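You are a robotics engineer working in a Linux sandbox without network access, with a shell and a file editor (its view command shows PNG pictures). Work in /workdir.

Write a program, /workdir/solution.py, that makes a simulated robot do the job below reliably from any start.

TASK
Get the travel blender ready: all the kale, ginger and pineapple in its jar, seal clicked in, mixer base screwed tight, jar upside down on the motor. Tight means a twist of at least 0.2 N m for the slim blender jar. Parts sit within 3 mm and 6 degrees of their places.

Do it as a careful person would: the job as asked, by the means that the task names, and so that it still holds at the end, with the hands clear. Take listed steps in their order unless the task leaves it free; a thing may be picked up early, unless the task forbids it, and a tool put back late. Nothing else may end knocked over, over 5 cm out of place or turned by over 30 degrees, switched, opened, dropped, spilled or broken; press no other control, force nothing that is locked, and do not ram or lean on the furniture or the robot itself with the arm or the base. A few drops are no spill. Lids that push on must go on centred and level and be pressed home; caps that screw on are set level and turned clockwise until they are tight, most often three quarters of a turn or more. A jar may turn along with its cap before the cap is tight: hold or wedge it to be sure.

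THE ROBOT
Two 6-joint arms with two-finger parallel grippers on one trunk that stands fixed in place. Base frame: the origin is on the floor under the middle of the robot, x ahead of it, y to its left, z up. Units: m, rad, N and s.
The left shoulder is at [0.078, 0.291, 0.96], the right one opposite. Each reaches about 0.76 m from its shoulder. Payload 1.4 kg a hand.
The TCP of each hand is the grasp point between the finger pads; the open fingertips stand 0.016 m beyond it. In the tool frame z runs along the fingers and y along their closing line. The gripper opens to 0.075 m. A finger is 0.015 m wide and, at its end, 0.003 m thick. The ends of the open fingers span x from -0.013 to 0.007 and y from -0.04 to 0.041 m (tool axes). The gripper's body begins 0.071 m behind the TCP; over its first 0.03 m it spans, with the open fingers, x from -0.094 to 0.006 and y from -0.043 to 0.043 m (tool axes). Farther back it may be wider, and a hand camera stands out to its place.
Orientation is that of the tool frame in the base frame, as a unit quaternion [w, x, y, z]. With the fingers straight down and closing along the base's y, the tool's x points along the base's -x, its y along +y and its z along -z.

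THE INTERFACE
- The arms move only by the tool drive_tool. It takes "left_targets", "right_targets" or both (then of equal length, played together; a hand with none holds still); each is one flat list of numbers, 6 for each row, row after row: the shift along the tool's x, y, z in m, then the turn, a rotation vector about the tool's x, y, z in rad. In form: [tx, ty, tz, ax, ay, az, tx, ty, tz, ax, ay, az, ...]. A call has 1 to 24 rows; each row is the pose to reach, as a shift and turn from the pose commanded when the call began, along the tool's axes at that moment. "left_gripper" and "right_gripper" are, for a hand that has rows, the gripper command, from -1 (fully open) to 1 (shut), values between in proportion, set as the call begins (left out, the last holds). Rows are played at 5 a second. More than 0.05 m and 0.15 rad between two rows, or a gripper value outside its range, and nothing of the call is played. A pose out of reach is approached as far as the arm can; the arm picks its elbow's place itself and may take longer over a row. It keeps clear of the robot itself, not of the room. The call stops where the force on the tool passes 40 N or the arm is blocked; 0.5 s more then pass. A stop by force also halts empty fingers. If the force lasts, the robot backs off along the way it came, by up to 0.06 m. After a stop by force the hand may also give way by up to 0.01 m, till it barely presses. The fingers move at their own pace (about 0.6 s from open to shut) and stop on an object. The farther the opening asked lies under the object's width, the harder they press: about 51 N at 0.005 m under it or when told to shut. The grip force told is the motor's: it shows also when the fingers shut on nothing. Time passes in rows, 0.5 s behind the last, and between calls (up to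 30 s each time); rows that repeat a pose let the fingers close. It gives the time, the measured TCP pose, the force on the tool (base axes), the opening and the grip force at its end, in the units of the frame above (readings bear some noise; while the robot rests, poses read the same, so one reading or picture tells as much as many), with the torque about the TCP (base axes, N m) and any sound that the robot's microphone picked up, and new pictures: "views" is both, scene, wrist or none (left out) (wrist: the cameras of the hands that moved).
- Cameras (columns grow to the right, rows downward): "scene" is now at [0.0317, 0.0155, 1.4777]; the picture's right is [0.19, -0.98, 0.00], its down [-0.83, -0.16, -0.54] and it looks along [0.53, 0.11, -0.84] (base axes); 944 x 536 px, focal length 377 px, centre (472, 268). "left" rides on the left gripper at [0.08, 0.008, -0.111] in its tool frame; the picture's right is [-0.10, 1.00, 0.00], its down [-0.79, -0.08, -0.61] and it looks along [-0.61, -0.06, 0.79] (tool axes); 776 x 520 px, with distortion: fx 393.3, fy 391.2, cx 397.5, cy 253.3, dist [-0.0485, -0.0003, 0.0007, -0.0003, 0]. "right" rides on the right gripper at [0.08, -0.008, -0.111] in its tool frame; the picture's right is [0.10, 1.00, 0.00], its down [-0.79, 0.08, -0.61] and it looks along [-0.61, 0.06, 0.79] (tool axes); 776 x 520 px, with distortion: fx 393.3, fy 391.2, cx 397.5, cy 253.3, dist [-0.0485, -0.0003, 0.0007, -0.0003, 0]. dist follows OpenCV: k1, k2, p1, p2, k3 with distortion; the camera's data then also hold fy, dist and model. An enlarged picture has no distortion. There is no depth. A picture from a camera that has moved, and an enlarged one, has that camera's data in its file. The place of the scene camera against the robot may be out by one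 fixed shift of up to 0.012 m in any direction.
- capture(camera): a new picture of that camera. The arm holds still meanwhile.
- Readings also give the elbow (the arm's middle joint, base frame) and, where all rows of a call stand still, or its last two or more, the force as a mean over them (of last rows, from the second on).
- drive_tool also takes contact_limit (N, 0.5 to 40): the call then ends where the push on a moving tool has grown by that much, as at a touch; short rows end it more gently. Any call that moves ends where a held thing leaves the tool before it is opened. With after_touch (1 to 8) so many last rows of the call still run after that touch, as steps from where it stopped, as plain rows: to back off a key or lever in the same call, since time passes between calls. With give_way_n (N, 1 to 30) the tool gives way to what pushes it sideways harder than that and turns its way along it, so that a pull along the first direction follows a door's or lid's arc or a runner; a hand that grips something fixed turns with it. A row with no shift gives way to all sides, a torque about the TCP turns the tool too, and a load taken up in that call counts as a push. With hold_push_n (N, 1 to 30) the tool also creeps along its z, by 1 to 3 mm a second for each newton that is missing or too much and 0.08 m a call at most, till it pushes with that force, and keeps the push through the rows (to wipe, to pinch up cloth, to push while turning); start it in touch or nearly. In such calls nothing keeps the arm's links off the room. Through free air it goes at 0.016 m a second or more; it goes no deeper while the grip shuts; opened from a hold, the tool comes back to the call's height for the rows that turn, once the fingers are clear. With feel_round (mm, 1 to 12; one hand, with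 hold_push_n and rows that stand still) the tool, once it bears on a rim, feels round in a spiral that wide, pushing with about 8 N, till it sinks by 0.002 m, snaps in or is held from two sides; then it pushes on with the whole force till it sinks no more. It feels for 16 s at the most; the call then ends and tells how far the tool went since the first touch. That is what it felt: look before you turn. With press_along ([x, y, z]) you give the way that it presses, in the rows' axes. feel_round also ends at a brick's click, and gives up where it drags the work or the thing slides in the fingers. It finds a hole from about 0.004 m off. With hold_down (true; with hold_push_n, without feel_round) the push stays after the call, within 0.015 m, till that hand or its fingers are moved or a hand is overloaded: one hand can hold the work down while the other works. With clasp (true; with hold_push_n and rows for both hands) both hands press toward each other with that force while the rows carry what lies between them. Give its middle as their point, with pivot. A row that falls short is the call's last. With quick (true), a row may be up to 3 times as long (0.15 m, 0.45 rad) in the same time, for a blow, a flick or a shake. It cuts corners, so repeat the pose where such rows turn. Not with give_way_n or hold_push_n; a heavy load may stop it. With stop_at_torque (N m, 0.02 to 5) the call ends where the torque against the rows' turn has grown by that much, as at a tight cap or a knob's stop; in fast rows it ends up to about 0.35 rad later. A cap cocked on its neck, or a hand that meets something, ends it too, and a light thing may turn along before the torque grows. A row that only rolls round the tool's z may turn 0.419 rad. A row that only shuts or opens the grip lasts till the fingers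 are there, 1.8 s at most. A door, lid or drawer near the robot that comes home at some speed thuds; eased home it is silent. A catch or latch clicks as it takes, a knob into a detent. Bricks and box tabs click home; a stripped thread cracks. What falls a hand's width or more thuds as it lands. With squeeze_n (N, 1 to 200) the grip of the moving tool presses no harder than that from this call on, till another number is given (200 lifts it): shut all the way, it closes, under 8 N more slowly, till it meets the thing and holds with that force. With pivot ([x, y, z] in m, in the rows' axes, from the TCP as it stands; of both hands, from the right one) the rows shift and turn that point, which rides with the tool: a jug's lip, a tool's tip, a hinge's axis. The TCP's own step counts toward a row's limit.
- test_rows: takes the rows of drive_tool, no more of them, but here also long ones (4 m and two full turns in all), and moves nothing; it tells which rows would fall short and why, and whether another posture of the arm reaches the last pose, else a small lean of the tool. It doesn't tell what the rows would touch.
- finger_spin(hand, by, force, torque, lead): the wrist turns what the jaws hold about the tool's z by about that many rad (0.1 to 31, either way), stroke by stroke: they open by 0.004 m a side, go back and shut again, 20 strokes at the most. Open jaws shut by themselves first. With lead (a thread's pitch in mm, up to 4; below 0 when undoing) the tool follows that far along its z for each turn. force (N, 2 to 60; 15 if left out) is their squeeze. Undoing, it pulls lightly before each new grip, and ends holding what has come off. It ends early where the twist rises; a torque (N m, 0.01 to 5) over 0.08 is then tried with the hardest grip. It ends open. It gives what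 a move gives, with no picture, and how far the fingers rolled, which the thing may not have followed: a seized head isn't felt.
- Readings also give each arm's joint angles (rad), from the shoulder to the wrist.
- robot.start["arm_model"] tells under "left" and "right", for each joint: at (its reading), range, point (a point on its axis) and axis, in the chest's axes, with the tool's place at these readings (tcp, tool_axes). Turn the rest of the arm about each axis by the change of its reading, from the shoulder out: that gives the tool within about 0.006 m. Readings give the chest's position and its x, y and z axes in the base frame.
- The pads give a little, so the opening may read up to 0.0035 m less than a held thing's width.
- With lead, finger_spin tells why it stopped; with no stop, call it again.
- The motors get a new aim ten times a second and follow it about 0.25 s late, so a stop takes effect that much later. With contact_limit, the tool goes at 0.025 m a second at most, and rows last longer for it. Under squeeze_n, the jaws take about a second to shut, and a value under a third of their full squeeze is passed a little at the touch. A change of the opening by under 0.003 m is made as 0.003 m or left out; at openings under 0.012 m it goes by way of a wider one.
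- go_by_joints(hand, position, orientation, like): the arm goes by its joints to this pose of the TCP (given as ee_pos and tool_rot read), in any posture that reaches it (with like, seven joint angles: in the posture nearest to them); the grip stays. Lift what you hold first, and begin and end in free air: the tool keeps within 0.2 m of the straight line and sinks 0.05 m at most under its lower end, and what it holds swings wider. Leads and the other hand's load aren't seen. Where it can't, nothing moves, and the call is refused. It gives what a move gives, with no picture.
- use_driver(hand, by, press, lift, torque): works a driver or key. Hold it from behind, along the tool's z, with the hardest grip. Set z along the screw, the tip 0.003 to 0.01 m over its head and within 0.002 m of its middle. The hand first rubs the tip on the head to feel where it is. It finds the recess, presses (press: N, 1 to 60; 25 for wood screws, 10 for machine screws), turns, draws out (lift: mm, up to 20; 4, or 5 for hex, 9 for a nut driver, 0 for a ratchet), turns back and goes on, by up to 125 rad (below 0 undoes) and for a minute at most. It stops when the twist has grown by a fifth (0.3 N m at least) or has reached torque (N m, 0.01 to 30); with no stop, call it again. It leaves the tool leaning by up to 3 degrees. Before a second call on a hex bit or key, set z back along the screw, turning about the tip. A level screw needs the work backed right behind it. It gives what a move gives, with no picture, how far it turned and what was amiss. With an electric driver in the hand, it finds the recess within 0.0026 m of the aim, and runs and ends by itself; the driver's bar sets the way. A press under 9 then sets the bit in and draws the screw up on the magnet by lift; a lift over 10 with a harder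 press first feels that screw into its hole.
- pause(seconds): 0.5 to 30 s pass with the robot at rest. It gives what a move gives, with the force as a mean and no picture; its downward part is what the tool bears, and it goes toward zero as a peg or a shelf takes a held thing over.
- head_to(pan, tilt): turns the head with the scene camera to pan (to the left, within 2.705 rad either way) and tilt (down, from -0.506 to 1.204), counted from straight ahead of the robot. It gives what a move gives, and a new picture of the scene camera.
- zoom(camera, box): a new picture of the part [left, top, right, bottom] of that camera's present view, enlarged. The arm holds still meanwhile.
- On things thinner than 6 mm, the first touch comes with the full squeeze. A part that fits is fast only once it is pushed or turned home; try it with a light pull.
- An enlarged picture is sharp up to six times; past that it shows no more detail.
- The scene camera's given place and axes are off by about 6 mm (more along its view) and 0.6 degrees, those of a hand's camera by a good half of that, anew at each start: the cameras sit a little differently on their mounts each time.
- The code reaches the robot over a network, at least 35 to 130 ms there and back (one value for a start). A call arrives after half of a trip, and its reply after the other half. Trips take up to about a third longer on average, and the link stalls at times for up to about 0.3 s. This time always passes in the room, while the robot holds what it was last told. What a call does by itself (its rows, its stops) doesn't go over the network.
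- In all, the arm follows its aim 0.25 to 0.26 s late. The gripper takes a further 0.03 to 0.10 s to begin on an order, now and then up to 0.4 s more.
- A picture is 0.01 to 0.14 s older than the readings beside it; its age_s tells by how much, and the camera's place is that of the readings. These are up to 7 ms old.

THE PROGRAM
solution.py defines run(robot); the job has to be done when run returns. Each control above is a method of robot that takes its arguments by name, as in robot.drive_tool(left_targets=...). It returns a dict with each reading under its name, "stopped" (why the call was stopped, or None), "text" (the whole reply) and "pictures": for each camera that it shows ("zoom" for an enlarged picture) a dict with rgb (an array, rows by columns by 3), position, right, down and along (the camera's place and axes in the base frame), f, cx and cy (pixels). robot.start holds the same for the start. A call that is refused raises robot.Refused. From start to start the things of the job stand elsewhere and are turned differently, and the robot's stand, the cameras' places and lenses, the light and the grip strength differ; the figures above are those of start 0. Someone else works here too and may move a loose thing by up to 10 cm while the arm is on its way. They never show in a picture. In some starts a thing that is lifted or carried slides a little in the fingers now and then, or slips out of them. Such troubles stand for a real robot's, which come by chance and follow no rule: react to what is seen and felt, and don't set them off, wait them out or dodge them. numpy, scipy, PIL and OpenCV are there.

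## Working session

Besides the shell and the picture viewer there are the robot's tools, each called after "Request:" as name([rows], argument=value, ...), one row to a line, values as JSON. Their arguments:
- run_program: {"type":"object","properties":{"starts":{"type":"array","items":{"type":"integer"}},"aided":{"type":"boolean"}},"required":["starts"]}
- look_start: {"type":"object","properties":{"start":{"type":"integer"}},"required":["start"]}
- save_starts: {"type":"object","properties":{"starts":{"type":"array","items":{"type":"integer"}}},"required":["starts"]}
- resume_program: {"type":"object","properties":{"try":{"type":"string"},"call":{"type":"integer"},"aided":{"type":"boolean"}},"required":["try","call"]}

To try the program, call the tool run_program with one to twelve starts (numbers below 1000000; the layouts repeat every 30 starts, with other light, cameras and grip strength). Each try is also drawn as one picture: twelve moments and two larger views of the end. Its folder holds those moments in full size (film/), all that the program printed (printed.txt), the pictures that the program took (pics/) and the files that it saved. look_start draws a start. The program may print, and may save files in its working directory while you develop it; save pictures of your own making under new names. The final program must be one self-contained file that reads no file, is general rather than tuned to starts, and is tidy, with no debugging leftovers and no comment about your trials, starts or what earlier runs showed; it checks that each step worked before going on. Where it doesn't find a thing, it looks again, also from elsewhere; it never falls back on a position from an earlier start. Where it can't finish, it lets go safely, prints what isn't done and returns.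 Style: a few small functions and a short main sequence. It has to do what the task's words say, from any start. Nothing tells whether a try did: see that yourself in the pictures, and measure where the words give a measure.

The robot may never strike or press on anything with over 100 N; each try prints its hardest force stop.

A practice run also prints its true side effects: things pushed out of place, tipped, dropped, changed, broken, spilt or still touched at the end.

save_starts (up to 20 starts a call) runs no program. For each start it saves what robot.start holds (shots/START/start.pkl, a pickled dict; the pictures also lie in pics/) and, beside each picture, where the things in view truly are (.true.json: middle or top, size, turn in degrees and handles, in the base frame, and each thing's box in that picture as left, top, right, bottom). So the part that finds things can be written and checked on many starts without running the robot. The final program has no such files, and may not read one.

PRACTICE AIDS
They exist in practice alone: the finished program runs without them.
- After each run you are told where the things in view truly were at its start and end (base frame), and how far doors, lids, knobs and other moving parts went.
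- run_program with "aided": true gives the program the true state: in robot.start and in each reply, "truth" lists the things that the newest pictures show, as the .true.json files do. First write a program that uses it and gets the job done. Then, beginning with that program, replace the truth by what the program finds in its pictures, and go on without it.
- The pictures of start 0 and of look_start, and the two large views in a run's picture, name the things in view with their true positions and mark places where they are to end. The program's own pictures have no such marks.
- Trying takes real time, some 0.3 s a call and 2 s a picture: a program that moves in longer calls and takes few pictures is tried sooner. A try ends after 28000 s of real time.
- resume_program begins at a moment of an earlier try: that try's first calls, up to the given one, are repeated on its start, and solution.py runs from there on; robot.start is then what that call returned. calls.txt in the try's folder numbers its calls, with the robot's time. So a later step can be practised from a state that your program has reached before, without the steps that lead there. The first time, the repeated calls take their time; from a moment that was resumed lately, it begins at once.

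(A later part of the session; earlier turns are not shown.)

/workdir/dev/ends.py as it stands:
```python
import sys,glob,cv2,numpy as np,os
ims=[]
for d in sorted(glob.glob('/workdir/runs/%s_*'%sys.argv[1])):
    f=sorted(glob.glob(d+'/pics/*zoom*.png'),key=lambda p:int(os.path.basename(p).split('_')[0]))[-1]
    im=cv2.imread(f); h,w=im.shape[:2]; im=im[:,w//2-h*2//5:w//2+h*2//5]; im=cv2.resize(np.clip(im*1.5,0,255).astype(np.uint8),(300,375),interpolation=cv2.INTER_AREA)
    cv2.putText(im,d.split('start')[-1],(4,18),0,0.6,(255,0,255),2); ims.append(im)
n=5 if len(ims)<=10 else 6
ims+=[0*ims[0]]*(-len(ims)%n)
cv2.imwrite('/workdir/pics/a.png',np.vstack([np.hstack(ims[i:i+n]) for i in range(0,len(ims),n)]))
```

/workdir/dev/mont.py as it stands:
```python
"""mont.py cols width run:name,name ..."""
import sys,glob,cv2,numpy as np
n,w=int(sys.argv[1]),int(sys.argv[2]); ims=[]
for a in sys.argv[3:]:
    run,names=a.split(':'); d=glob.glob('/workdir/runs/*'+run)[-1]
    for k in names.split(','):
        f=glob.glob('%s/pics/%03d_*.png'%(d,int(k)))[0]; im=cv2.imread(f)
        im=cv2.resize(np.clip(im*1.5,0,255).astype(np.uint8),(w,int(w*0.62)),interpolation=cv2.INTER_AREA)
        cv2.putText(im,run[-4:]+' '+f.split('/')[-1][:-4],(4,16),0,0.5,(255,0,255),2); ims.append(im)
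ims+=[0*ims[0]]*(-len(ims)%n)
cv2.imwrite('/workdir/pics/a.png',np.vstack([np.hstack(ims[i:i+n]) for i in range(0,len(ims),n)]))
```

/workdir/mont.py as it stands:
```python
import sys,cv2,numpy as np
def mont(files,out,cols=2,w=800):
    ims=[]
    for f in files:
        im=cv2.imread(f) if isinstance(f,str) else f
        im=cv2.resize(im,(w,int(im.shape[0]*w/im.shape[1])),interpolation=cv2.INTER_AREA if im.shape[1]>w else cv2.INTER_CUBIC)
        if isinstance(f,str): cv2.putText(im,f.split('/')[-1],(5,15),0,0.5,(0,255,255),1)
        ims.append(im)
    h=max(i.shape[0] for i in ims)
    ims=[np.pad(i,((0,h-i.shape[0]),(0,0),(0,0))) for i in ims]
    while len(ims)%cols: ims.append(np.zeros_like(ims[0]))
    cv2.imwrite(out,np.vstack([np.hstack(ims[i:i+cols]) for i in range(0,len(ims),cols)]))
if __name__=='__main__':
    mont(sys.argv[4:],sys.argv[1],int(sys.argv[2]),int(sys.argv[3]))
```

View /workdir/pics/a.png

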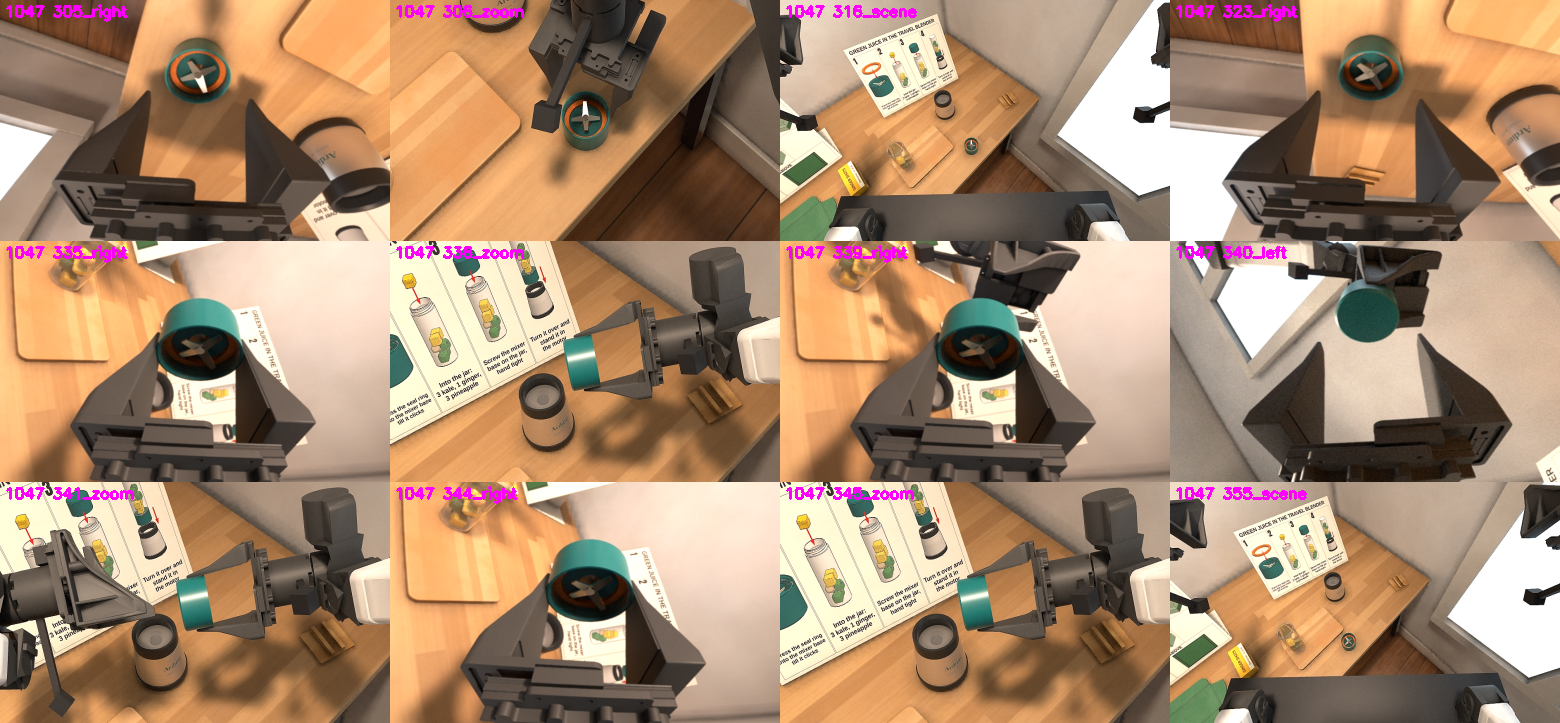

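```bash
cd /workdir/runs; python3 /workdir/dev/mont.py 4 390 079_start1038:442,445,447,460,467,481,485,486,501,508,518,524 079_start1032:312,325,342,354 079_start1026:263,274,281,308 079_start1029:243,244,253,264; sed -n '400,417p;440,456p' 079_start1038/calls.txt | awk '{printf "%s:%s(%s) ",$1,$4,$2}'
```

```text
400:drive_tool(776.4) 401:capture(776.6) 402:zoom(778.5) 403:drive_tool(784.4) 404:capture(784.6) 405:capture(787.1) 406:zoom(787.4) 407:drive_tool(790.2) 408:drive_tool(791.5) 409:drive_tool(792.4) 410:drive_tool(793.8) 411:drive_tool(794.9) 412:drive_tool(796.7) 413:drive_tool(802.2) 414:drive_tool(803.6) 415:drive_tool(808.5) 416:pause(810.3) 417:drive_tool(811.3) 440:drive_tool(870.8) 441:drive_tool(874.8) 442:capture(875.0) 443:capture(877.6) 444:zoom(879.8) 445:drive_tool(883.0) 446:drive_tool(884.4) 447:drive_tool(885.3) 448:drive_tool(886.1) 449:drive_tool(887.2) 450:drive_tool(888.6) 451:drive_tool(889.7) 452:drive_tool(891.1) 453:drive_tool(894.9) 454:drive_tool(898.2) 455:pause(899.8) 456:drive_tool(900.9) 
```

View /workdir/pics/a.png

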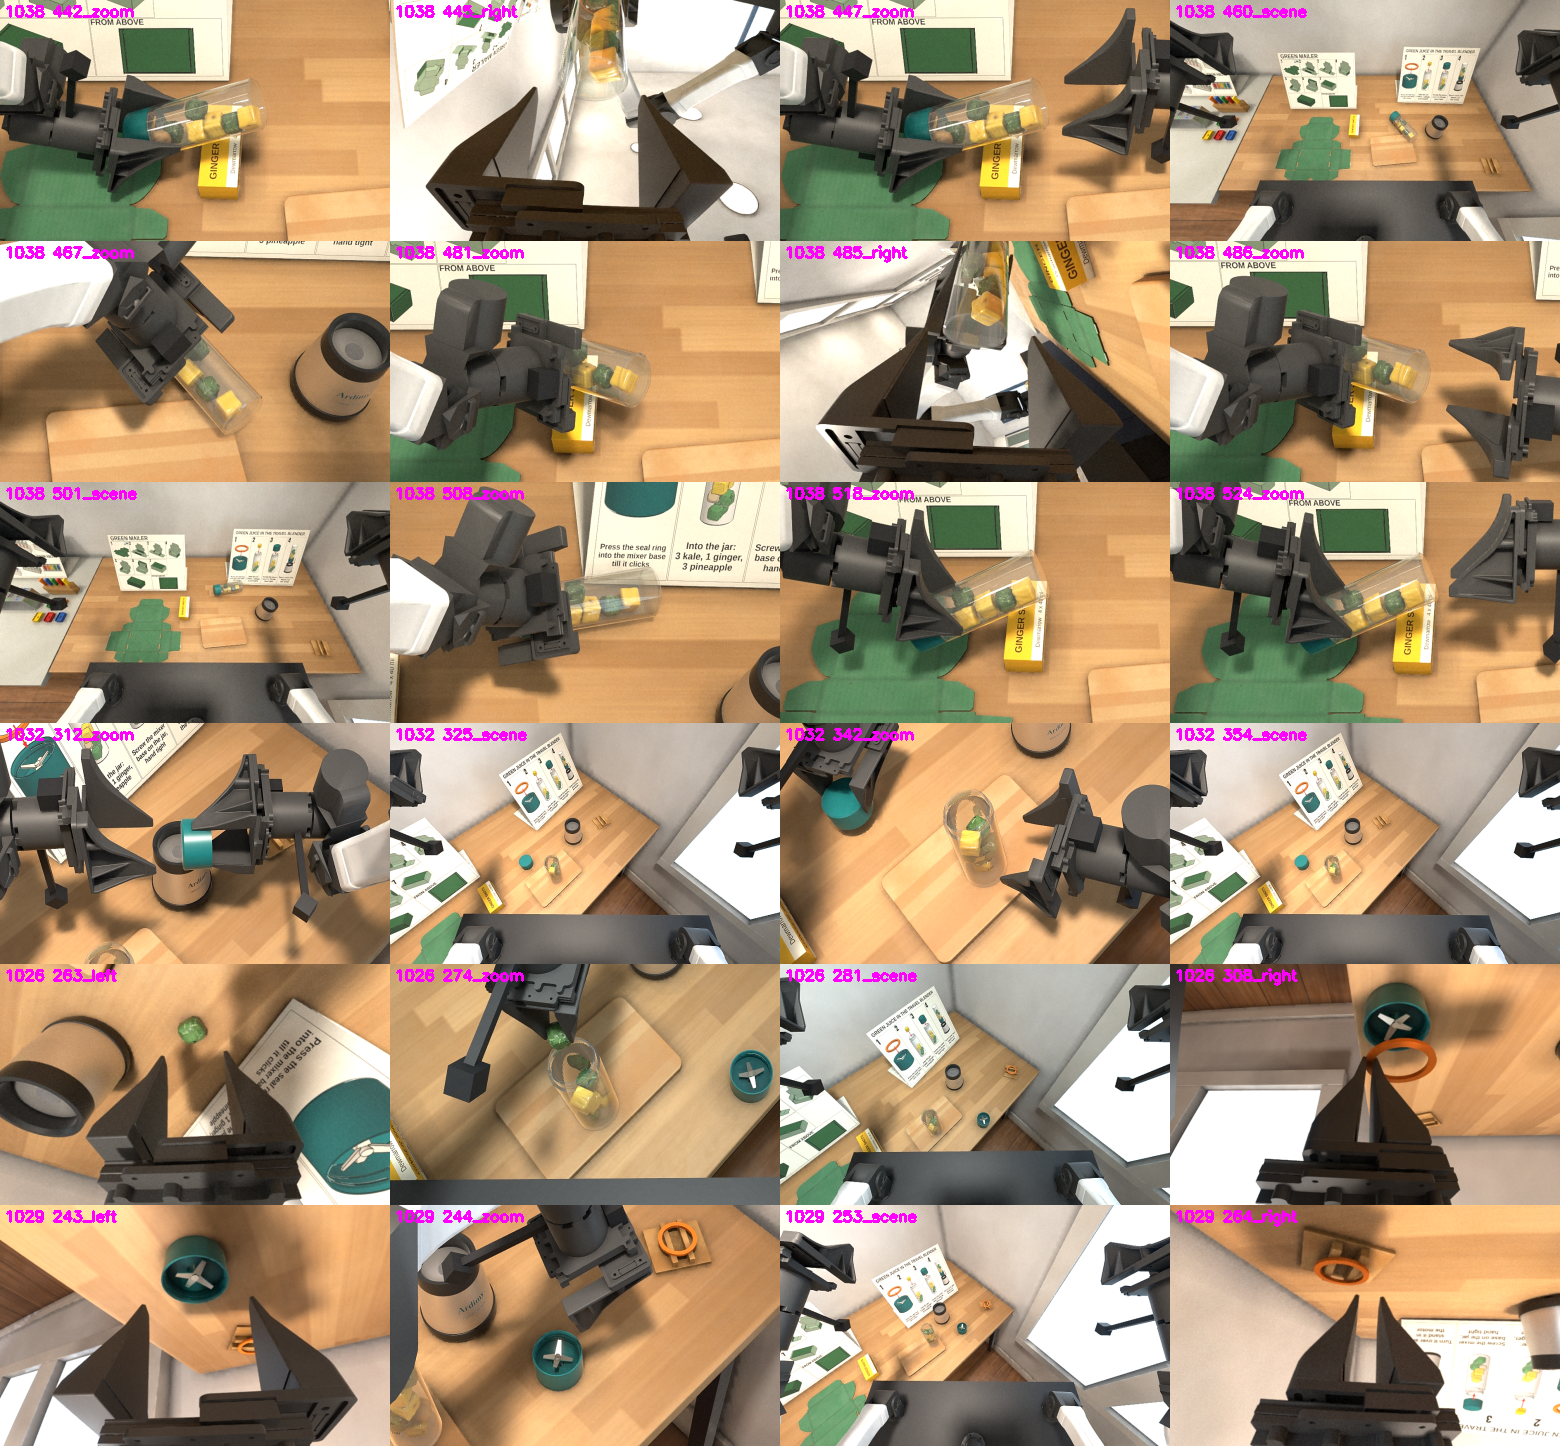

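Request:
run_program(starts=[1051,1054,1057,1060,1063,1066,1069,1072,1075,1078])

```text
start 1051: the program ran to its end; ended at 734 s after 416 calls; force stops 0; side effects: none; picture: runs/080_start1051/film.png
truly, at the start (base frame, m): small mixer base middle [0.476, -0.107, 0.758], turned -106.0 degrees; pineapple cube middle [0.281, 0.048, 0.752], turned -73.0 degrees; pineapple cube middle [0.462, 0.0, 0.752], turned -144.0 degrees; pineapple cube middle [0.535, 0.245, 0.752], turned 115.0 degrees; ginger nub middle [0.464, 0.261, 0.751], turned -83.0 degrees; kale wad middle [0.422, 0.088, 0.752], turned 57.0 degrees; kale wad middle [0.357, 0.022, 0.752], turned 75.0 degrees; kale wad middle [0.441, 0.314, 0.752], turned 129.0 degrees; seal ring middle [0.735, -0.055, 0.757], turned -45.0 degrees; slim blender jar middle [0.609, 0.024, 0.817], turned 110.0 degrees; ginger shot pack middle [0.244, 0.477, 0.758], turned 43.0 degrees; green mailer right lid wing middle [0.151, 0.541, 0.741], turned to 0.0 degrees (shut 90.0, open 0.0); green mailer lid middle [0.083, 0.606, 0.741], turned to -0.0 degrees (shut 90.0, open 0.0); green mailer tuck flap middle [0.134, 0.657, 0.741], turned to 0.0 degrees (shut 90.0, open 0.0); green mailer back wall middle [0.03, 0.553, 0.741], turned to -0.0 degrees (shut 90.0, open 0.0); leaflet middle [0.257, 0.78, 0.873], turned -45.0 degrees
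truly, at the end (base frame, m): small mixer base middle [0.549, 0.138, 0.84], turned -63.0 degrees; pineapple cube middle [0.548, 0.148, 0.951], turned 66.0 degrees; pineapple cube middle [0.553, 0.146, 0.866], turned -46.0 degrees; pineapple cube middle [0.558, 0.145, 0.892], turned -29.0 degrees; ginger nub middle [0.534, 0.135, 0.934], turned -75.0 degrees; kale wad middle [0.545, 0.151, 0.92], turned 51.0 degrees; kale wad middle [0.561, 0.131, 0.914], turned 140.0 degrees; kale wad middle [0.562, 0.132, 0.938], turned -41.0 degrees; seal ring middle [0.549, 0.138, 0.842], turned -5.0 degrees; slim blender jar middle [0.549, 0.138, 0.922], turned -170.0 degrees
truly, parts that move: green mailer right lid wing turns from 90 (shut) to 0 (open) degrees: 0 at the start, 0 to 0 on the way, 0 at the end; green mailer lid turns from 90 (shut) to 0 (open) degrees: -0 at the start, -0 to -0 on the way, -0 at the end; green mailer tuck flap turns from 90 (shut) to 0 (open) degrees: 0 at the start, 0 to 0 on the way, 0 at the end; green mailer back wall turns from 90 (shut) to 0 (open) degrees: -0 at the start, -0 to -0 on the way, -0 at the end; green mailer right inner wall turns from 90 (shut) to 0 (open) degrees: 0 at the start, 0 to 0 on the way, 0 at the end; green mailer right back ear turns from 90 (shut) to 0 (open) degrees: 0 at the start, 0 to 0 on the way, 0 at the end; green mailer right wall top turns from 90 (shut) to 0 (open) degrees: 0 at the start, 0 to 0 on the way, 0 at the end; green mailer right outer wall turns from 90 (shut) to 0 (open) degrees: 0 at the start, 0 to 0 on the way, 0 at the end

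start 1054: the program ran to its end; ended at 772 s after 421 calls; force stops 0; side effects: none; picture: runs/080_start1054/film.png
truly, at the start (base frame, m): small mixer base middle [0.538, -0.158, 0.758], turned 85.0 degrees; pineapple cube middle [0.364, -0.053, 0.752], turned -117.0 degrees; pineapple cube middle [0.327, 0.325, 0.752], turned -35.0 degrees; pineapple cube middle [0.453, 0.228, 0.752], turned 82.0 degrees; ginger nub middle [0.691, -0.066, 0.751], turned 128.0 degrees; kale wad middle [0.474, -0.011, 0.752], turned -35.0 degrees; kale wad middle [0.378, 0.266, 0.752], turned -25.0 degrees; kale wad middle [0.287, 0.036, 0.752], turned -34.0 degrees; seal ring middle [0.728, -0.184, 0.757], turned -44.0 degrees; slim blender jar middle [0.637, -0.017, 0.817], turned 163.0 degrees; small chopping board middle [0.339, 0.148, 0.746], turned -45.0 degrees; ginger shot pack middle [0.244, 0.407, 0.758], turned 43.0 degrees; travel blender motor middle [0.548, 0.067, 0.791], turned -45.0 degrees; leaflet middle [0.725, 0.201, 0.873], turned -46.0 degrees
truly, at the end (base frame, m): small mixer base middle [0.549, 0.068, 0.84], turned -107.0 degrees; pineapple cube middle [0.554, 0.08, 0.885], turned 149.0 degrees; pineapple cube middle [0.547, 0.08, 0.955], turned 180.0 degrees; pineapple cube middle [0.543, 0.079, 0.907], turned 122.0 degrees; ginger nub middle [0.56, 0.074, 0.863], turned 122.0 degrees; kale wad middle [0.538, 0.065, 0.864], turned -97.0 degrees; kale wad middle [0.553, 0.079, 0.932], turned -148.0 degrees; kale wad middle [0.559, 0.059, 0.907], turned -58.0 degrees; seal ring middle [0.549, 0.068, 0.842], turned 95.0 degrees; slim blender jar middle [0.549, 0.068, 0.922], turned -36.0 degrees
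truly, parts that move: green mailer lid turns from 90 (shut) to 0 (open) degrees: -0 at the start, -0 to -0 on the way, -0 at the end; green mailer tuck flap turns from 90 (shut) to 0 (open) degrees: 0 at the start, 0 to 0 on the way, 0 at the end; green mailer right lid wing turns from 90 (shut) to 0 (open) degrees: 0 at the start, 0 to 0 on the way, 0 at the end; green mailer right inner wall turns from 90 (shut) to 0 (open) degrees: 0 at the start, 0 to 0 on the way, 0 at the end; green mailer right back ear turns from 90 (shut) to 0 (open) degrees: 0 at the start, 0 to 0 on the way, 0 at the end; green mailer right wall top turns from 90 (shut) to 0 (open) degrees: 0 at the start, 0 to 0 on the way, 0 at the end; green mailer right outer wall turns from 90 (shut) to 0 (open) degrees: 0 at the start, 0 to 0 on the way, 0 at the end; green mailer right front ear turns from 90 (shut) to 0 (open) degrees: -0 at the start, -0 to -0 on the way, -0 at the end
Trying again: the fingers did not close on the base.

start 1057: the program ran to its end; ended at 716 s after 398 calls; force stops 0; side effects: none; picture: runs/080_start1057/film.png
truly, at the start (base frame, m): small mixer base middle [0.314, 0.059, 0.758], turned -159.0 degrees; pineapple cube middle [0.457, 0.296, 0.752], turned 44.0 degrees; pineapple cube middle [0.46, 0.021, 0.752], turned -172.0 degrees; pineapple cube middle [0.517, -0.046, 0.752], turned 23.0 degrees; ginger nub middle [0.28, 0.123, 0.751], turned 67.0 degrees; kale wad middle [0.368, 0.346, 0.752], turned -167.0 degrees; kale wad middle [0.493, 0.241, 0.752], turned 14.0 degrees; kale wad middle [0.321, 0.391, 0.752], turned 176.0 degrees; seal ring middle [0.72, -0.119, 0.757], turned -32.0 degrees; slim blender jar middle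 [0.637, 0.018, 0.817], turned 164.0 degrees; small chopping board middle [0.339, 0.219, 0.746], turned -45.0 degrees; travel blender motor middle [0.548, 0.138, 0.791], turned -45.0 degrees; ginger shot pack middle [0.244, 0.477, 0.758], turned 43.0 degrees; leaflet middle [0.658, 0.355, 0.873], turned -60.0 degrees
truly, at the end (base frame, m): small mixer base middle [0.549, 0.137, 0.84], turned -92.0 degrees; pineapple cube middle [0.555, 0.149, 0.938], turned 160.0 degrees; pineapple cube middle [0.556, 0.148, 0.89], turned 147.0 degrees; pineapple cube middle [0.555, 0.146, 0.867], turned 57.0 degrees; ginger nub middle [0.538, 0.147, 0.959], turned 118.0 degrees; kale wad middle [0.543, 0.126, 0.925], turned -173.0 degrees; kale wad middle [0.557, 0.149, 0.914], turned -60.0 degrees; kale wad middle [0.562, 0.137, 0.959], turned -169.0 degrees; seal ring middle [0.549, 0.137, 0.842], turned 142.0 degrees; slim blender jar middle [0.549, 0.137, 0.922], turned -174.0 degrees
truly, parts that move: green mailer right lid wing turns from 90 (shut) to 0 (open) degrees: 0 at the start, 0 to 0 on the way, 0 at the end; green mailer lid turns from 90 (shut) to 0 (open) degrees: -0 at the start, -0 to -0 on the way, -0 at the end; green mailer tuck flap turns from 90 (shut) to 0 (open) degrees: 0 at the start, 0 to 0 on the way, 0 at the end; green mailer right inner wall turns from 90 (shut) to 0 (open) degrees: 0 at the start, 0 to 0 on the way, 0 at the end; green mailer right wall top turns from 90 (shut) to 0 (open) degrees: 0 at the start, 0 to 0 on the way, 0 at the end; green mailer right front ear turns from 90 (shut) to 0 (open) degrees: -0 at the start, -0 to -0 on the way, -0 at the end; green mailer right back ear turns from 90 (shut) to 0 (open) degrees: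 0 at the start, 0 to 0 on the way, 0 at the end

start 1060: the program ran to its end; ended at 778 s after 406 calls; force stops 0; side effects: none; picture: runs/080_start1060/film.png
truly, at the start (base frame, m): small mixer base middle [0.434, -0.05, 0.758], turned 125.0 degrees; pineapple cube middle [0.316, 0.042, 0.752], turned -126.0 degrees; pineapple cube middle [0.275, -0.016, 0.752], turned 83.0 degrees; pineapple cube middle [0.59, 0.101, 0.752], turned 123.0 degrees; ginger nub middle [0.496, -0.012, 0.751], turned -62.0 degrees; kale wad middle [0.381, 0.062, 0.752], turned 123.0 degrees; kale wad middle [0.195, 0.099, 0.752], turned -106.0 degrees; kale wad middle [0.217, 0.395, 0.752], turned -173.0 degrees; seal ring middle [0.634, -0.062, 0.757], turned -31.0 degrees; slim blender jar middle [0.53, 0.047, 0.817], turned 141.0 degrees; small chopping board middle [0.269, 0.219, 0.746], turned -45.0 degrees; travel blender motor middle [0.477, 0.138, 0.791], turned -45.0 degrees; leaflet middle [0.625, 0.339, 0.873], turned -27.0 degrees; ginger shot pack middle [0.173, 0.477, 0.758], turned 43.0 degrees; drying rest middle [0.634, -0.062, 0.747], turned -31.0 degrees
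truly, at the end (base frame, m): small mixer base middle [0.478, 0.138, 0.84], turned -154.0 degrees; pineapple cube middle [0.489, 0.134, 0.895], turned 97.0 degrees; pineapple cube middle [0.491, 0.141, 0.919], turned -161.0 degrees; pineapple cube middle [0.488, 0.133, 0.866], turned -128.0 degrees; ginger nub middle [0.478, 0.154, 0.889], turned -175.0 degrees; kale wad middle [0.465, 0.139, 0.903], turned -92.0 degrees; kale wad middle [0.468, 0.146, 0.867], turned 158.0 degrees; kale wad middle [0.471, 0.127, 0.925], turned -73.0 degrees; seal ring middle [0.478, 0.138, 0.842], turned -4.0 degrees; slim blender jar middle [0.478, 0.138, 0.922], turned -48.0 degrees
truly, parts that move: green mailer right lid wing turns from 90 (shut) to 0 (open) degrees: 0 at the start, 0 to 0 on the way, 0 at the end; green mailer lid turns from 90 (shut) to 0 (open) degrees: -0 at the start, -0 to -0 on the way, -0 at the end; green mailer tuck flap turns from 90 (shut) to 0 (open) degrees: 0 at the start, 0 to 0 on the way, 0 at the end; green mailer right inner wall turns from 90 (shut) to 0 (open) degrees: 0 at the start, 0 to 0 on the way, 0 at the end; green mailer right wall top turns from 90 (shut) to 0 (open) degrees: 0 at the start, 0 to 0 on the way, 0 at the end; green mailer right front ear turns from 90 (shut) to 0 (open) degrees: -0 at the start, -0 to -0 on the way, -0 at the end
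Trying again: the fingers did not close on the kale.

start 1063: the program ran to its end; ended at 746 s after 403 calls; force stops 0; side effects: none; picture: runs/080_start1063/film.png
truly, at the start (base frame, m): small mixer base middle [0.336, -0.385, 0.758], turned -93.0 degrees; pineapple cube middle [0.305, -0.195, 0.752], turned -109.0 degrees; pineapple cube middle [0.399, -0.19, 0.752], turned -77.0 degrees; pineapple cube middle [0.324, -0.099, 0.752], turned 47.0 degrees; ginger nub middle [0.57, -0.144, 0.751], turned -145.0 degrees; kale wad middle [0.582, -0.019, 0.752], turned -126.0 degrees; kale wad middle [0.522, 0.115, 0.752], turned -136.0 degrees; kale wad middle [0.389, -0.308, 0.752], turned 116.0 degrees; seal ring middle [0.504, -0.539, 0.757], turned -65.0 degrees; slim blender jar middle [0.569, -0.406, 0.817], turned 104.0 degrees; small chopping board middle [0.445, -0.035, 0.746], turned -90.0 degrees; travel blender motor middle [0.535, -0.24, 0.791], turned -90.0 degrees; green mailer right inner wall middle [0.386, 0.253, 0.741], turned to 0.0 degrees (shut 90.0, open 0.0); green mailer right wall top middle [0.386, 0.28, 0.741], turned to 0.0 degrees (shut 90.0, open 0.0); green mailer right front ear middle [0.311, 0.313, 0.741], turned to -0.0 degrees (shut 90.0, open 0.0); drying rest middle [0.504, -0.539, 0.747], turned -65.0 degrees
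truly, at the end (base frame, m): small mixer base middle [0.535, -0.241, 0.84], turned -155.0 degrees; pineapple cube middle [0.54, -0.23, 0.929], turned -35.0 degrees; pineapple cube middle [0.523, -0.244, 0.907], turned -60.0 degrees; pineapple cube middle [0.547, -0.239, 0.895], turned -65.0 degrees; ginger nub middle [0.529, -0.224, 0.887], turned -154.0 degrees; kale wad middle [0.533, -0.231, 0.862], turned -86.0 degrees; kale wad middle [0.524, -0.248, 0.879], turned -50.0 degrees; kale wad middle [0.53, -0.254, 0.928], turned -36.0 degrees; seal ring middle [0.535, -0.241, 0.842], turned -137.0 degrees; slim blender jar middle [0.535, -0.241, 0.922], turned 78.0 degrees
truly, parts that move: green mailer right inner wall turns from 90 (shut) to 0 (open) degrees: 0 at the start, 0 to 0 on the way, 0 at the end; green mailer right wall top turns from 90 (shut) to 0 (open) degrees: 0 at the start, 0 to 0 on the way, 0 at the end; green mailer right front ear turns from 90 (shut) to 0 (open) degrees: -0 at the start, -0 to -0 on the way, -0 at the end; green mailer right outer wall turns from 90 (shut) to 0 (open) degrees: 0 at the start, 0 to 0 on the way, 0 at the end; green mailer right back ear turns from 90 (shut) to 0 (open) degrees: 0 at the start, 0 to 0 on the way, 0 at the end; green mailer front wall turns from 90 (shut) to 0 (open) degrees: 0 at the start, 0 to 0 on the way, 0 at the end; green mailer right lid wing turns from 90 (shut) to 0 (open) degrees: 0 at the start, 0 to 0 on the way, 0 at the end; green mailer lid turns from 90 (shut) to 0 (open) degrees: -0 at the start, -0 to -0 on the way, -0 at the end

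start 1066: the program ran to its end; ended at 730 s after 399 calls; force stops 0; side effects: none; picture: runs/080_start1066/film.png
truly, at the start (base frame, m): small mixer base middle [0.535, -0.218, 0.758], turned 58.0 degrees; pineapple cube middle [0.357, -0.086, 0.752], turned -153.0 degrees; pineapple cube middle [0.226, 0.333, 0.752], turned 144.0 degrees; pineapple cube middle [0.385, 0.281, 0.752], turned -1.0 degrees; ginger nub middle [0.437, -0.086, 0.751], turned 105.0 degrees; kale wad middle [0.224, 0.053, 0.752], turned 157.0 degrees; kale wad middle [0.461, -0.011, 0.752], turned -24.0 degrees; kale wad middle [0.383, 0.033, 0.752], turned -84.0 degrees; seal ring middle [0.641, -0.064, 0.757], turned -61.0 degrees; slim blender jar middle [0.545, -0.004, 0.817], turned 138.0 degrees; small chopping board middle [0.304, 0.184, 0.746], turned -45.0 degrees; travel blender motor middle [0.513, 0.103, 0.791], turned -45.0 degrees; ginger shot pack middle [0.209, 0.442, 0.758], turned 43.0 degrees; leaflet middle [0.676, 0.221, 0.873], turned -51.0 degrees; drying rest middle [0.641, -0.064, 0.747], turned -61.0 degrees
truly, at the end (base frame, m): small mixer base middle [0.512, 0.103, 0.84], turned 50.0 degrees; pineapple cube middle [0.51, 0.115, 0.895], turned -81.0 degrees; pineapple cube middle [0.516, 0.116, 0.944], turned 164.0 degrees; pineapple cube middle [0.502, 0.096, 0.917], turned -44.0 degrees; kale wad middle [0.52, 0.115, 0.921], turned 102.0 degrees; kale wad middle [0.505, 0.113, 0.863], turned 104.0 degrees; kale wad middle [0.515, 0.091, 0.864], turned -76.0 degrees; seal ring middle [0.512, 0.103, 0.842], turned -50.0 degrees; slim blender jar middle [0.512, 0.103, 0.922], turned 73.0 degrees
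truly, parts that move: green mailer right lid wing turns from 90 (shut) to 0 (open) degrees: 0 at the start, 0 to 0 on the way, 0 at the end; green mailer back wall turns from 90 (shut) to 0 (open) degrees: -0 at the start, -0 to -0 on the way, -0 at the end; green mailer lid turns from 90 (shut) to 0 (open) degrees: -0 at the start, -0 to -0 on the way, -0 at the end; green mailer tuck flap turns from 90 (shut) to 0 (open) degrees: 0 at the start, 0 to 0 on the way, 0 at the end; green mailer right inner wall turns from 90 (shut) to 0 (open) degrees: 0 at the start, 0 to 0 on the way, 0 at the end; green mailer right back ear turns from 90 (shut) to 0 (open) degrees: 0 at the start, 0 to 0 on the way, 0 at the end; green mailer right wall top turns from 90 (shut) to 0 (open) degrees: 0 at the start, 0 to 0 on the way, 0 at the end; green mailer right outer wall turns from 90 (shut) to 0 (open) degrees: 0 at the start, 0 to 0 on the way, 0 at the end

start 1069: the program ran to its end; ended at 820 s after 454 calls; force stops 0; side effects: none; picture: runs/080_start1069/film.png
truly, at the start (base frame, m): small mixer base middle [0.513, -0.102, 0.758], turned 22.0 degrees; pineapple cube middle [0.518, 0.229, 0.752], turned -88.0 degrees; pineapple cube middle [0.382, 0.12, 0.764], turned -52.0 degrees; pineapple cube middle [0.411, -0.087, 0.752], turned 11.0 degrees; ginger nub middle [0.34, 0.301, 0.751], turned -166.0 degrees; kale wad middle [0.35, 0.016, 0.752], turned 134.0 degrees; kale wad middle [0.443, -0.025, 0.752], turned 174.0 degrees; kale wad middle [0.569, 0.155, 0.752], turned -18.0 degrees; seal ring middle [0.67, -0.234, 0.757], turned -28.0 degrees; slim blender jar middle [0.712, -0.068, 0.817], turned 155.0 degrees; small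 chopping board middle [0.41, 0.148, 0.746], turned -45.0 degrees; green mailer right inner wall middle [0.165, 0.311, 0.741], turned to 0.0 degrees (shut 90.0, open 0.0); ginger shot pack middle [0.315, 0.407, 0.758], turned 43.0 degrees; travel blender motor middle [0.619, 0.067, 0.791], turned -45.0 degrees; green mailer right back ear middle [0.176, 0.406, 0.741], turned to 0.0 degrees (shut 90.0, open 0.0); green mailer right lid wing middle [0.221, 0.47, 0.741], turned to 0.0 degrees (shut 90.0, open 0.0)
truly, at the end (base frame, m): small mixer base middle [0.62, 0.067, 0.84], turned 109.0 degrees; pineapple cube middle [0.632, 0.066, 0.89], turned -107.0 degrees; pineapple cube middle [0.632, 0.063, 0.938], turned -24.0 degrees; pineapple cube middle [0.631, 0.07, 0.916], turned -143.0 degrees; ginger nub middle [0.612, 0.08, 0.933], turned -113.0 degrees; kale wad middle [0.608, 0.069, 0.893], turned 39.0 degrees; kale wad middle [0.613, 0.078, 0.871], turned -150.0 degrees; kale wad middle [0.632, 0.064, 0.864], turned -11.0 degrees; seal ring middle [0.62, 0.067, 0.842], turned 152.0 degrees; slim blender jar middle [0.62, 0.067, 0.922], turned 158.0 degrees
truly, parts that move: green mailer right inner wall turns from 90 (shut) to 0 (open) degrees: 0 at the start, 0 to 0 on the way, 0 at the end; green mailer right back ear turns from 90 (shut) to 0 (open) degrees: 0 at the start, 0 to 0 on the way, 0 at the end; green mailer right lid wing turns from 90 (shut) to 0 (open) degrees: 0 at the start, 0 to 0 on the way, 0 at the end; green mailer back wall turns from 90 (shut) to 0 (open) degrees: -0 at the start, -0 to -0 on the way, -0 at the end; green mailer right wall top turns from 90 (shut) to 0 (open) degrees: 0 at the start, 0 to 0 on the way, 0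 at the end; green mailer right outer wall turns from 90 (shut) to 0 (open) degrees: 0 at the start, 0 to 0 on the way, 0 at the end; green mailer tuck flap turns from 90 (shut) to 0 (open) degrees: 0 at the start, 0 to 0 on the way, 0 at the end

start 1072: the program ran to its end; ended at 738 s after 405 calls; force stops 0; side effects: none; picture: runs/080_start1072/film.png
truly, at the start (base frame, m): small mixer base middle [0.371, -0.23, 0.758], turned 64.0 degrees; pineapple cube middle [0.279, 0.018, 0.752], turned -50.0 degrees; pineapple cube middle [0.519, 0.093, 0.752], turned 91.0 degrees; pineapple cube middle [0.497, 0.008, 0.752], turned -43.0 degrees; ginger nub middle [0.329, -0.045, 0.751], turned -70.0 degrees; kale wad middle [0.536, 0.172, 0.752], turned 56.0 degrees; kale wad middle [0.482, 0.269, 0.752], turned -11.0 degrees; kale wad middle [0.354, -0.147, 0.752], turned -8.0 degrees; seal ring middle [0.441, -0.398, 0.757], turned -56.0 degrees; slim blender jar middle [0.52, -0.228, 0.817], turned 65.0 degrees; green mailer right front ear middle [0.261, 0.463, 0.741], turned to -0.0 degrees (shut 90.0, open 0.0); green mailer right wall top middle [0.336, 0.43, 0.741], turned to 0.0 degrees (shut 90.0, open 0.0); green mailer right outer wall middle [0.336, 0.458, 0.741], turned to 0.0 degrees (shut 90.0, open 0.0); green mailer right inner wall middle [0.336, 0.403, 0.741], turned to 0.0 degrees (shut 90.0, open 0.0); green mailer right back ear middle [0.411, 0.463, 0.741], turned to 0.0 degrees (shut 90.0, open 0.0); green mailer front wall middle [0.26, 0.57, 0.741], turned to 0.0 degrees (shut 90.0, open 0.0)
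truly, at the end (base frame, m): small mixer base middle [0.485, -0.089, 0.84], turned -146.0 degrees; pineapple cube middle [0.483, -0.076, 0.907], turned 97.0 degrees; pineapple cube middle [0.492, -0.099, 0.887], turned 122.0 degrees; pineapple cube middle [0.493, -0.094, 0.864], turned -130.0 degrees; ginger nub middle [0.469, -0.092, 0.926], turned -132.0 degrees; kale wad middle [0.482, -0.103, 0.91], turned -115.0 degrees; kale wad middle [0.477, -0.077, 0.877], turned 13.0 degrees; kale wad middle [0.499, -0.087, 0.93], turned 6.0 degrees; seal ring middle [0.485, -0.089, 0.842], turned 136.0 degrees; slim blender jar middle [0.485, -0.089, 0.922], turned -140.0 degrees
truly, parts that move: green mailer right front ear turns from 90 (shut) to 0 (open) degrees: -0 at the start, -0 to -0 on the way, -0 at the end; green mailer right wall top turns from 90 (shut) to 0 (open) degrees: 0 at the start, 0 to 0 on the way, 0 at the end; green mailer right outer wall turns from 90 (shut) to 0 (open) degrees: 0 at the start, 0 to 0 on the way, 0 at the end; green mailer right inner wall turns from 90 (shut) to 0 (open) degrees: 0 at the start, 0 to 0 on the way, 0 at the end; green mailer right back ear turns from 90 (shut) to 0 (open) degrees: 0 at the start, 0 to 0 on the way, 0 at the end; green mailer front wall turns from 90 (shut) to 0 (open) degrees: 0 at the start, 0 to 0 on the way, 0 at the end; green mailer right lid wing turns from 90 (shut) to 0 (open) degrees: 0 at the start, 0 to 0 on the way, 0 at the end

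start 1075: the program ran to its end; ended at 845 s after 471 calls; force stops 0; side effects: none; picture: runs/080_start1075/film.png
truly, at the start (base frame, m): small mixer base middle [0.466, -0.006, 0.758], turned 136.0 degrees; pineapple cube middle [0.284, 0.091, 0.752], turned -166.0 degrees; pineapple cube middle [0.501, 0.26, 0.752], turned -68.0 degrees; pineapple cube middle [0.256, 0.39, 0.752], turned 99.0 degrees; ginger nub middle [0.366, -0.012, 0.751], turned 1.0 degrees; kale wad middle [0.432, 0.334, 0.752], turned -162.0 degrees; kale wad middle [0.374, 0.354, 0.752], turned 82.0 degrees; kale wad middle [0.438, 0.102, 0.752], turned 70.0 degrees; seal ring middle [0.675, -0.069, 0.757], turned -77.0 degrees; slim blender jar middle [0.61, 0.058, 0.817], turned 139.0 degrees; small chopping board middle [0.339, 0.219, 0.746], turned -45.0 degrees; travel blender motor middle [0.548, 0.138, 0.791], turned -45.0 degrees; ginger shot pack middle [0.244, 0.477, 0.758], turned 43.0 degrees; leaflet middle [0.669, 0.322, 0.873], turned -54.0 degrees
truly, at the end (base frame, m): small mixer base middle [0.549, 0.137, 0.84], turned -145.0 degrees; pineapple cube middle [0.547, 0.149, 0.936], turned 168.0 degrees; pineapple cube middle [0.542, 0.143, 0.863], turned 19.0 degrees; pineapple cube middle [0.543, 0.147, 0.958], turned -173.0 degrees; ginger nub middle [0.533, 0.134, 0.89], turned 118.0 degrees; kale wad middle [0.552, 0.15, 0.889], turned -12.0 degrees; kale wad middle [0.547, 0.151, 0.912], turned -85.0 degrees; kale wad middle [0.555, 0.125, 0.897], turned -140.0 degrees; seal ring middle [0.549, 0.137, 0.842], turned 6.0 degrees; slim blender jar middle [0.549, 0.137, 0.922], turned -25.0 degrees
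truly, parts that move: green mailer right lid wing turns from 90 (shut) to 0 (open) degrees: 0 at the start, 0 to 0 on the way, 0 at the end; green mailer lid turns from 90 (shut) to 0 (open) degrees: -0 at the start, -0 to -0 on the way, -0 at the end; green mailer back wall turns from 90 (shut) to 0 (open) degrees: -0 at the start, -0 to -0 on the way, -0 at the end; green mailer tuck flap turns from 90 (shut) to 0 (open) degrees: 0 at the start, 0 to 0 on the way, 0 at the end; green mailer right inner wall turns from 90 (shut) to 0 (open) degrees: 0 at the start, 0 to 0 on the way, 0 at the end; green mailer right wall top turns from 90 (shut) to 0 (open) degrees: 0 at the start, 0 to 0 on the way, 0 at the end; green mailer right outer wall turns from 90 (shut) to 0 (open) degrees: 0 at the start, 0 to 0 on the way, 0 at the end; green mailer right back ear turns from 90 (shut) to 0 (open) degrees: 0 at the start, 0 to 0 on the way, 0 at the end

start 1078: the program ran to its end; ended at 868 s after 451 calls; force stops 0; side effects: none; picture: runs/080_start1078/film.png
truly, at the start (base frame, m): small mixer base middle [0.515, -0.227, 0.758], turned -98.0 degrees; pineapple cube middle [0.25, 0.202, 0.764], turned -60.0 degrees; pineapple cube middle [0.426, 0.06, 0.752], turned 43.0 degrees; pineapple cube middle [0.49, 0.235, 0.752], turned -71.0 degrees; ginger nub middle [0.384, -0.006, 0.751], turned -126.0 degrees; kale wad middle [0.275, 0.273, 0.764], turned -34.0 degrees; kale wad middle [0.317, 0.234, 0.764], turned -47.0 degrees; kale wad middle [0.395, 0.282, 0.752], turned 46.0 degrees; seal ring middle [0.567, -0.136, 0.757], turned -56.0 degrees; slim blender jar middle [0.631, 0.02, 0.817], turned 138.0 degrees; small chopping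 board middle [0.319, 0.192, 0.746], turned -39.0 degrees; travel blender motor middle [0.513, 0.103, 0.791], turned -45.0 degrees; drying rest middle [0.567, -0.136, 0.747], turned -56.0 degrees; ginger shot pack middle [0.209, 0.442, 0.758], turned 43.0 degrees; leaflet middle [0.627, 0.315, 0.873], turned -50.0 degrees
truly, at the end (base frame, m): small mixer base middle [0.513, 0.101, 0.84], turned 112.0 degrees; pineapple cube middle [0.525, 0.108, 0.928], turned 28.0 degrees; pineapple cube middle [0.523, 0.107, 0.863], turned 118.0 degrees; pineapple cube middle [0.514, 0.114, 0.905], turned -64.0 degrees; ginger nub middle [0.522, 0.114, 0.884], turned -31.0 degrees; kale wad middle [0.519, 0.114, 0.951], turned -114.0 degrees; kale wad middle [0.503, 0.093, 0.92], turned -47.0 degrees; kale wad middle [0.5, 0.098, 0.87], turned -65.0 degrees; seal ring middle [0.513, 0.101, 0.842], turned 99.0 degrees; slim blender jar middle [0.513, 0.101, 0.922], turned -179.0 degrees
truly, parts that move: green mailer right lid wing turns from 90 (shut) to 0 (open) degrees: 0 at the start, 0 to 0 on the way, 0 at the end; green mailer back wall turns from 90 (shut) to 0 (open) degrees: -0 at the start, -0 to -0 on the way, -0 at the end; green mailer right inner wall turns from 90 (shut) to 0 (open) degrees: 0 at the start, 0 to 0 on the way, 0 at the end
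Trying again: there is no free way for the left arm.
Trying again: the right hand lost its hold.
```

```bash
cd /workdir/runs; python3 /workdir/dev/ends.py 080; cp /workdir/pics/a.png /workdir/pics/b.png; ls 080_start1066/pics | grep png | sed 's/.png//' | awk -F_ '$1>60' | tr '\n' ' '; echo; for s in 1054 1060 1078; do echo $s; grep -n pause 080_start$s/calls.txt | tr '\n' ';'; echo;  ls 080_start$s/pics | grep png | sed 's/.png//' | awk -F_ '$1>60 && $2!="zoom"' | tr '\n' ' '; echo; done
```

```text
061_zoom 062_zoom 063_zoom 066_left 067_zoom 089_scene 090_zoom 091_zoom 092_zoom 093_zoom 097_left 098_zoom 109_left 110_zoom 117_left 118_zoom 125_left 126_zoom 132_left 133_zoom 142_left 143_zoom 151_right 152_zoom 164_right 165_zoom 174_left 175_zoom 184_left 185_zoom 195_right 196_zoom 205_right 206_zoom 213_right 214_zoom 221_right 222_zoom 228_scene 229_zoom 230_zoom 231_zoom 232_zoom 234_right 237_scene 238_zoom 239_zoom 240_zoom 241_zoom 242_zoom 245_right 248_right 249_zoom 259_right 260_zoom 261_right 262_zoom 272_right 273_zoom 274_right 277_right 278_zoom 293_scene 294_zoom 295_zoom 296_zoom 297_zoom 300_right 301_zoom 313_right 314_zoom 317_right 318_left 319_zoom 331_right 332_zoom 337_left 338_zoom 393_scene 394_zoom 395_zoom 396_zoom 397_zoom 399_right 400_zoom 408_right 409_zoom 411_right 412_left 413_zoom 424_left 425_zoom 426_left 427_zoom 440_zoom 
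1054
45:45 109.8 s pause;204:204 391.0 s pause;220:220 419.9 s pause;269:269 508.5 s pause;371:371 690.9 s pause;
066_left 085_scene 093_left 104_left 114_left 125_left 133_left 143_left 151_left 161_left 173_right 182_right 189_right 197_right 209_right 219_right 226_scene 232_left 236_scene 243_right 254_scene 263_right 265_right 274_right 277_right 288_right 290_right 293_right 306_scene 313_right 326_right 330_right 331_left 346_right 358_left 413_scene 419_right 430_right 433_right 434_left 447_left 449_left 
1060
45:45 108.8 s pause;188:188 376.4 s pause;227:227 455.8 s pause;271:271 532.9 s pause;365:365 700.1 s pause;
066_left 085_scene 093_left 101_left 112_right 120_right 129_left 142_left 150_left 158_left 167_right 175_right 186_left 201_left 209_left 223_scene 231_right 241_right 251_scene 258_left 263_scene 271_right 273_right 282_right 284_right 292_right 295_right 298_right 310_scene 317_right 329_right 333_right 334_left 346_right 355_left 409_scene 415_right 424_right 427_right 428_left 439_left 441_left 
1078
45:45 108.4 s pause;200:200 375.9 s pause;247:247 452.8 s pause;308:308 578.1 s pause;330:330 640.0 s pause;404:404 798.3 s pause;
066_left 084_scene 092_left 103_left 113_left 123_left 131_left 141_left 150_left 159_left 168_left 176_left 186_left 194_left 205_right 214_right 223_scene 229_right 233_scene 241_right 244_right 251_right 253_right 267_right 269_right 272_right 284_scene 291_right 305_right 318_left 326_left 330_left 331_right 348_right 358_scene 364_right 373_scene 380_right 389_left 396_right 451_scene 457_right 470_right 473_right 474_left 486_left 488_left 
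```

View /workdir/pics/b.png

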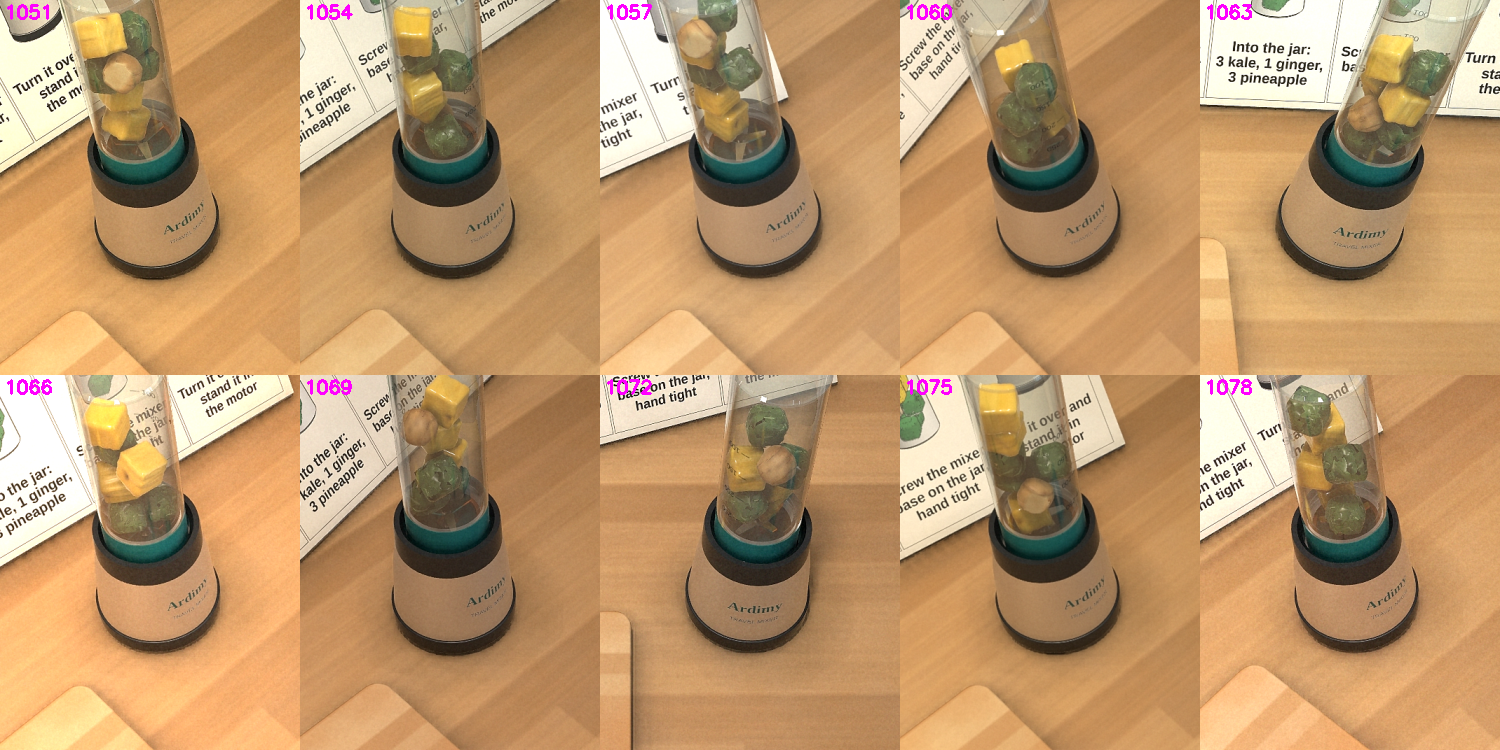

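```bash
cd /workdir/runs; python3 /workdir/dev/mont.py 4 390 080_start1066:408,409,413,427 080_start1054:243,244,254,263 080_start1060:209,210,223,231 080_start1078:291,305,318,326,330,331,332,348,349,358,364,373; sed -n '247,331p' 080_start1078/calls.txt | awk '{printf "%s:%s(%d) ",$1,substr($4,1,4),$2}'; echo;  sed -n '204,222p' 080_start1054/calls.txt | awk '{printf "%s:%s(%.1f) ",$1,substr($4,1,4),$2}'
```

```text
247:paus(452) 248:driv(456) 249:capt(456) 250:zoom(457) 251:zoom(457) 252:zoom(457) 253:zoom(457) 254:driv(469) 255:driv(473) 256:capt(473) 257:zoom(476) 258:driv(477) 259:driv(478) 260:driv(479) 261:driv(480) 262:driv(481) 263:driv(481) 264:driv(482) 265:driv(483) 266:driv(484) 267:driv(485) 268:driv(486) 269:capt(486) 270:zoom(489) 271:driv(495) 272:driv(498) 273:driv(501) 274:driv(504) 275:driv(507) 276:driv(508) 277:driv(509) 278:driv(514) 279:driv(515) 280:driv(519) 281:capt(519) 282:zoom(521) 283:driv(523) 284:driv(523) 285:driv(524) 286:driv(525) 287:driv(527) 288:driv(533) 289:capt(533) 290:zoom(534) 291:driv(538) 292:capt(539) 293:capt(541) 294:zoom(541) 295:driv(543) 296:driv(545) 297:driv(545) 298:driv(546) 299:driv(547) 300:driv(548) 301:driv(549) 302:driv(549) 303:driv(551) 304:driv(552) 305:driv(553) 306:driv(558) 307:driv(563) 308:paus(578) 309:capt(578) 310:zoom(580) 311:driv(591) 312:driv(594) 313:driv(597) 314:driv(601) 315:driv(602) 316:driv(603) 317:driv(608) 318:capt(608) 319:zoom(608) 320:zoom(608) 321:zoom(608) 322:zoom(608) 323:driv(631) 324:capt(631) 325:zoom(633) 326:driv(635) 327:driv(635) 328:driv(637) 329:driv(638) 330:paus(640) 331:driv(644) 
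204:paus(391.0) 205:capt(391.1) 206:zoom(391.2) 207:zoom(391.3) 208:zoom(391.4) 209:zoom(391.6) 210:driv(403.1) 211:driv(407.1) 212:capt(407.2) 213:zoom(409.8) 214:driv(411.1) 215:driv(411.9) 216:driv(412.6) 217:driv(415.8) 218:driv(417.0) 219:driv(418.4) 220:paus(419.9) 221:driv(423.8) 222:capt(423.8) 
```

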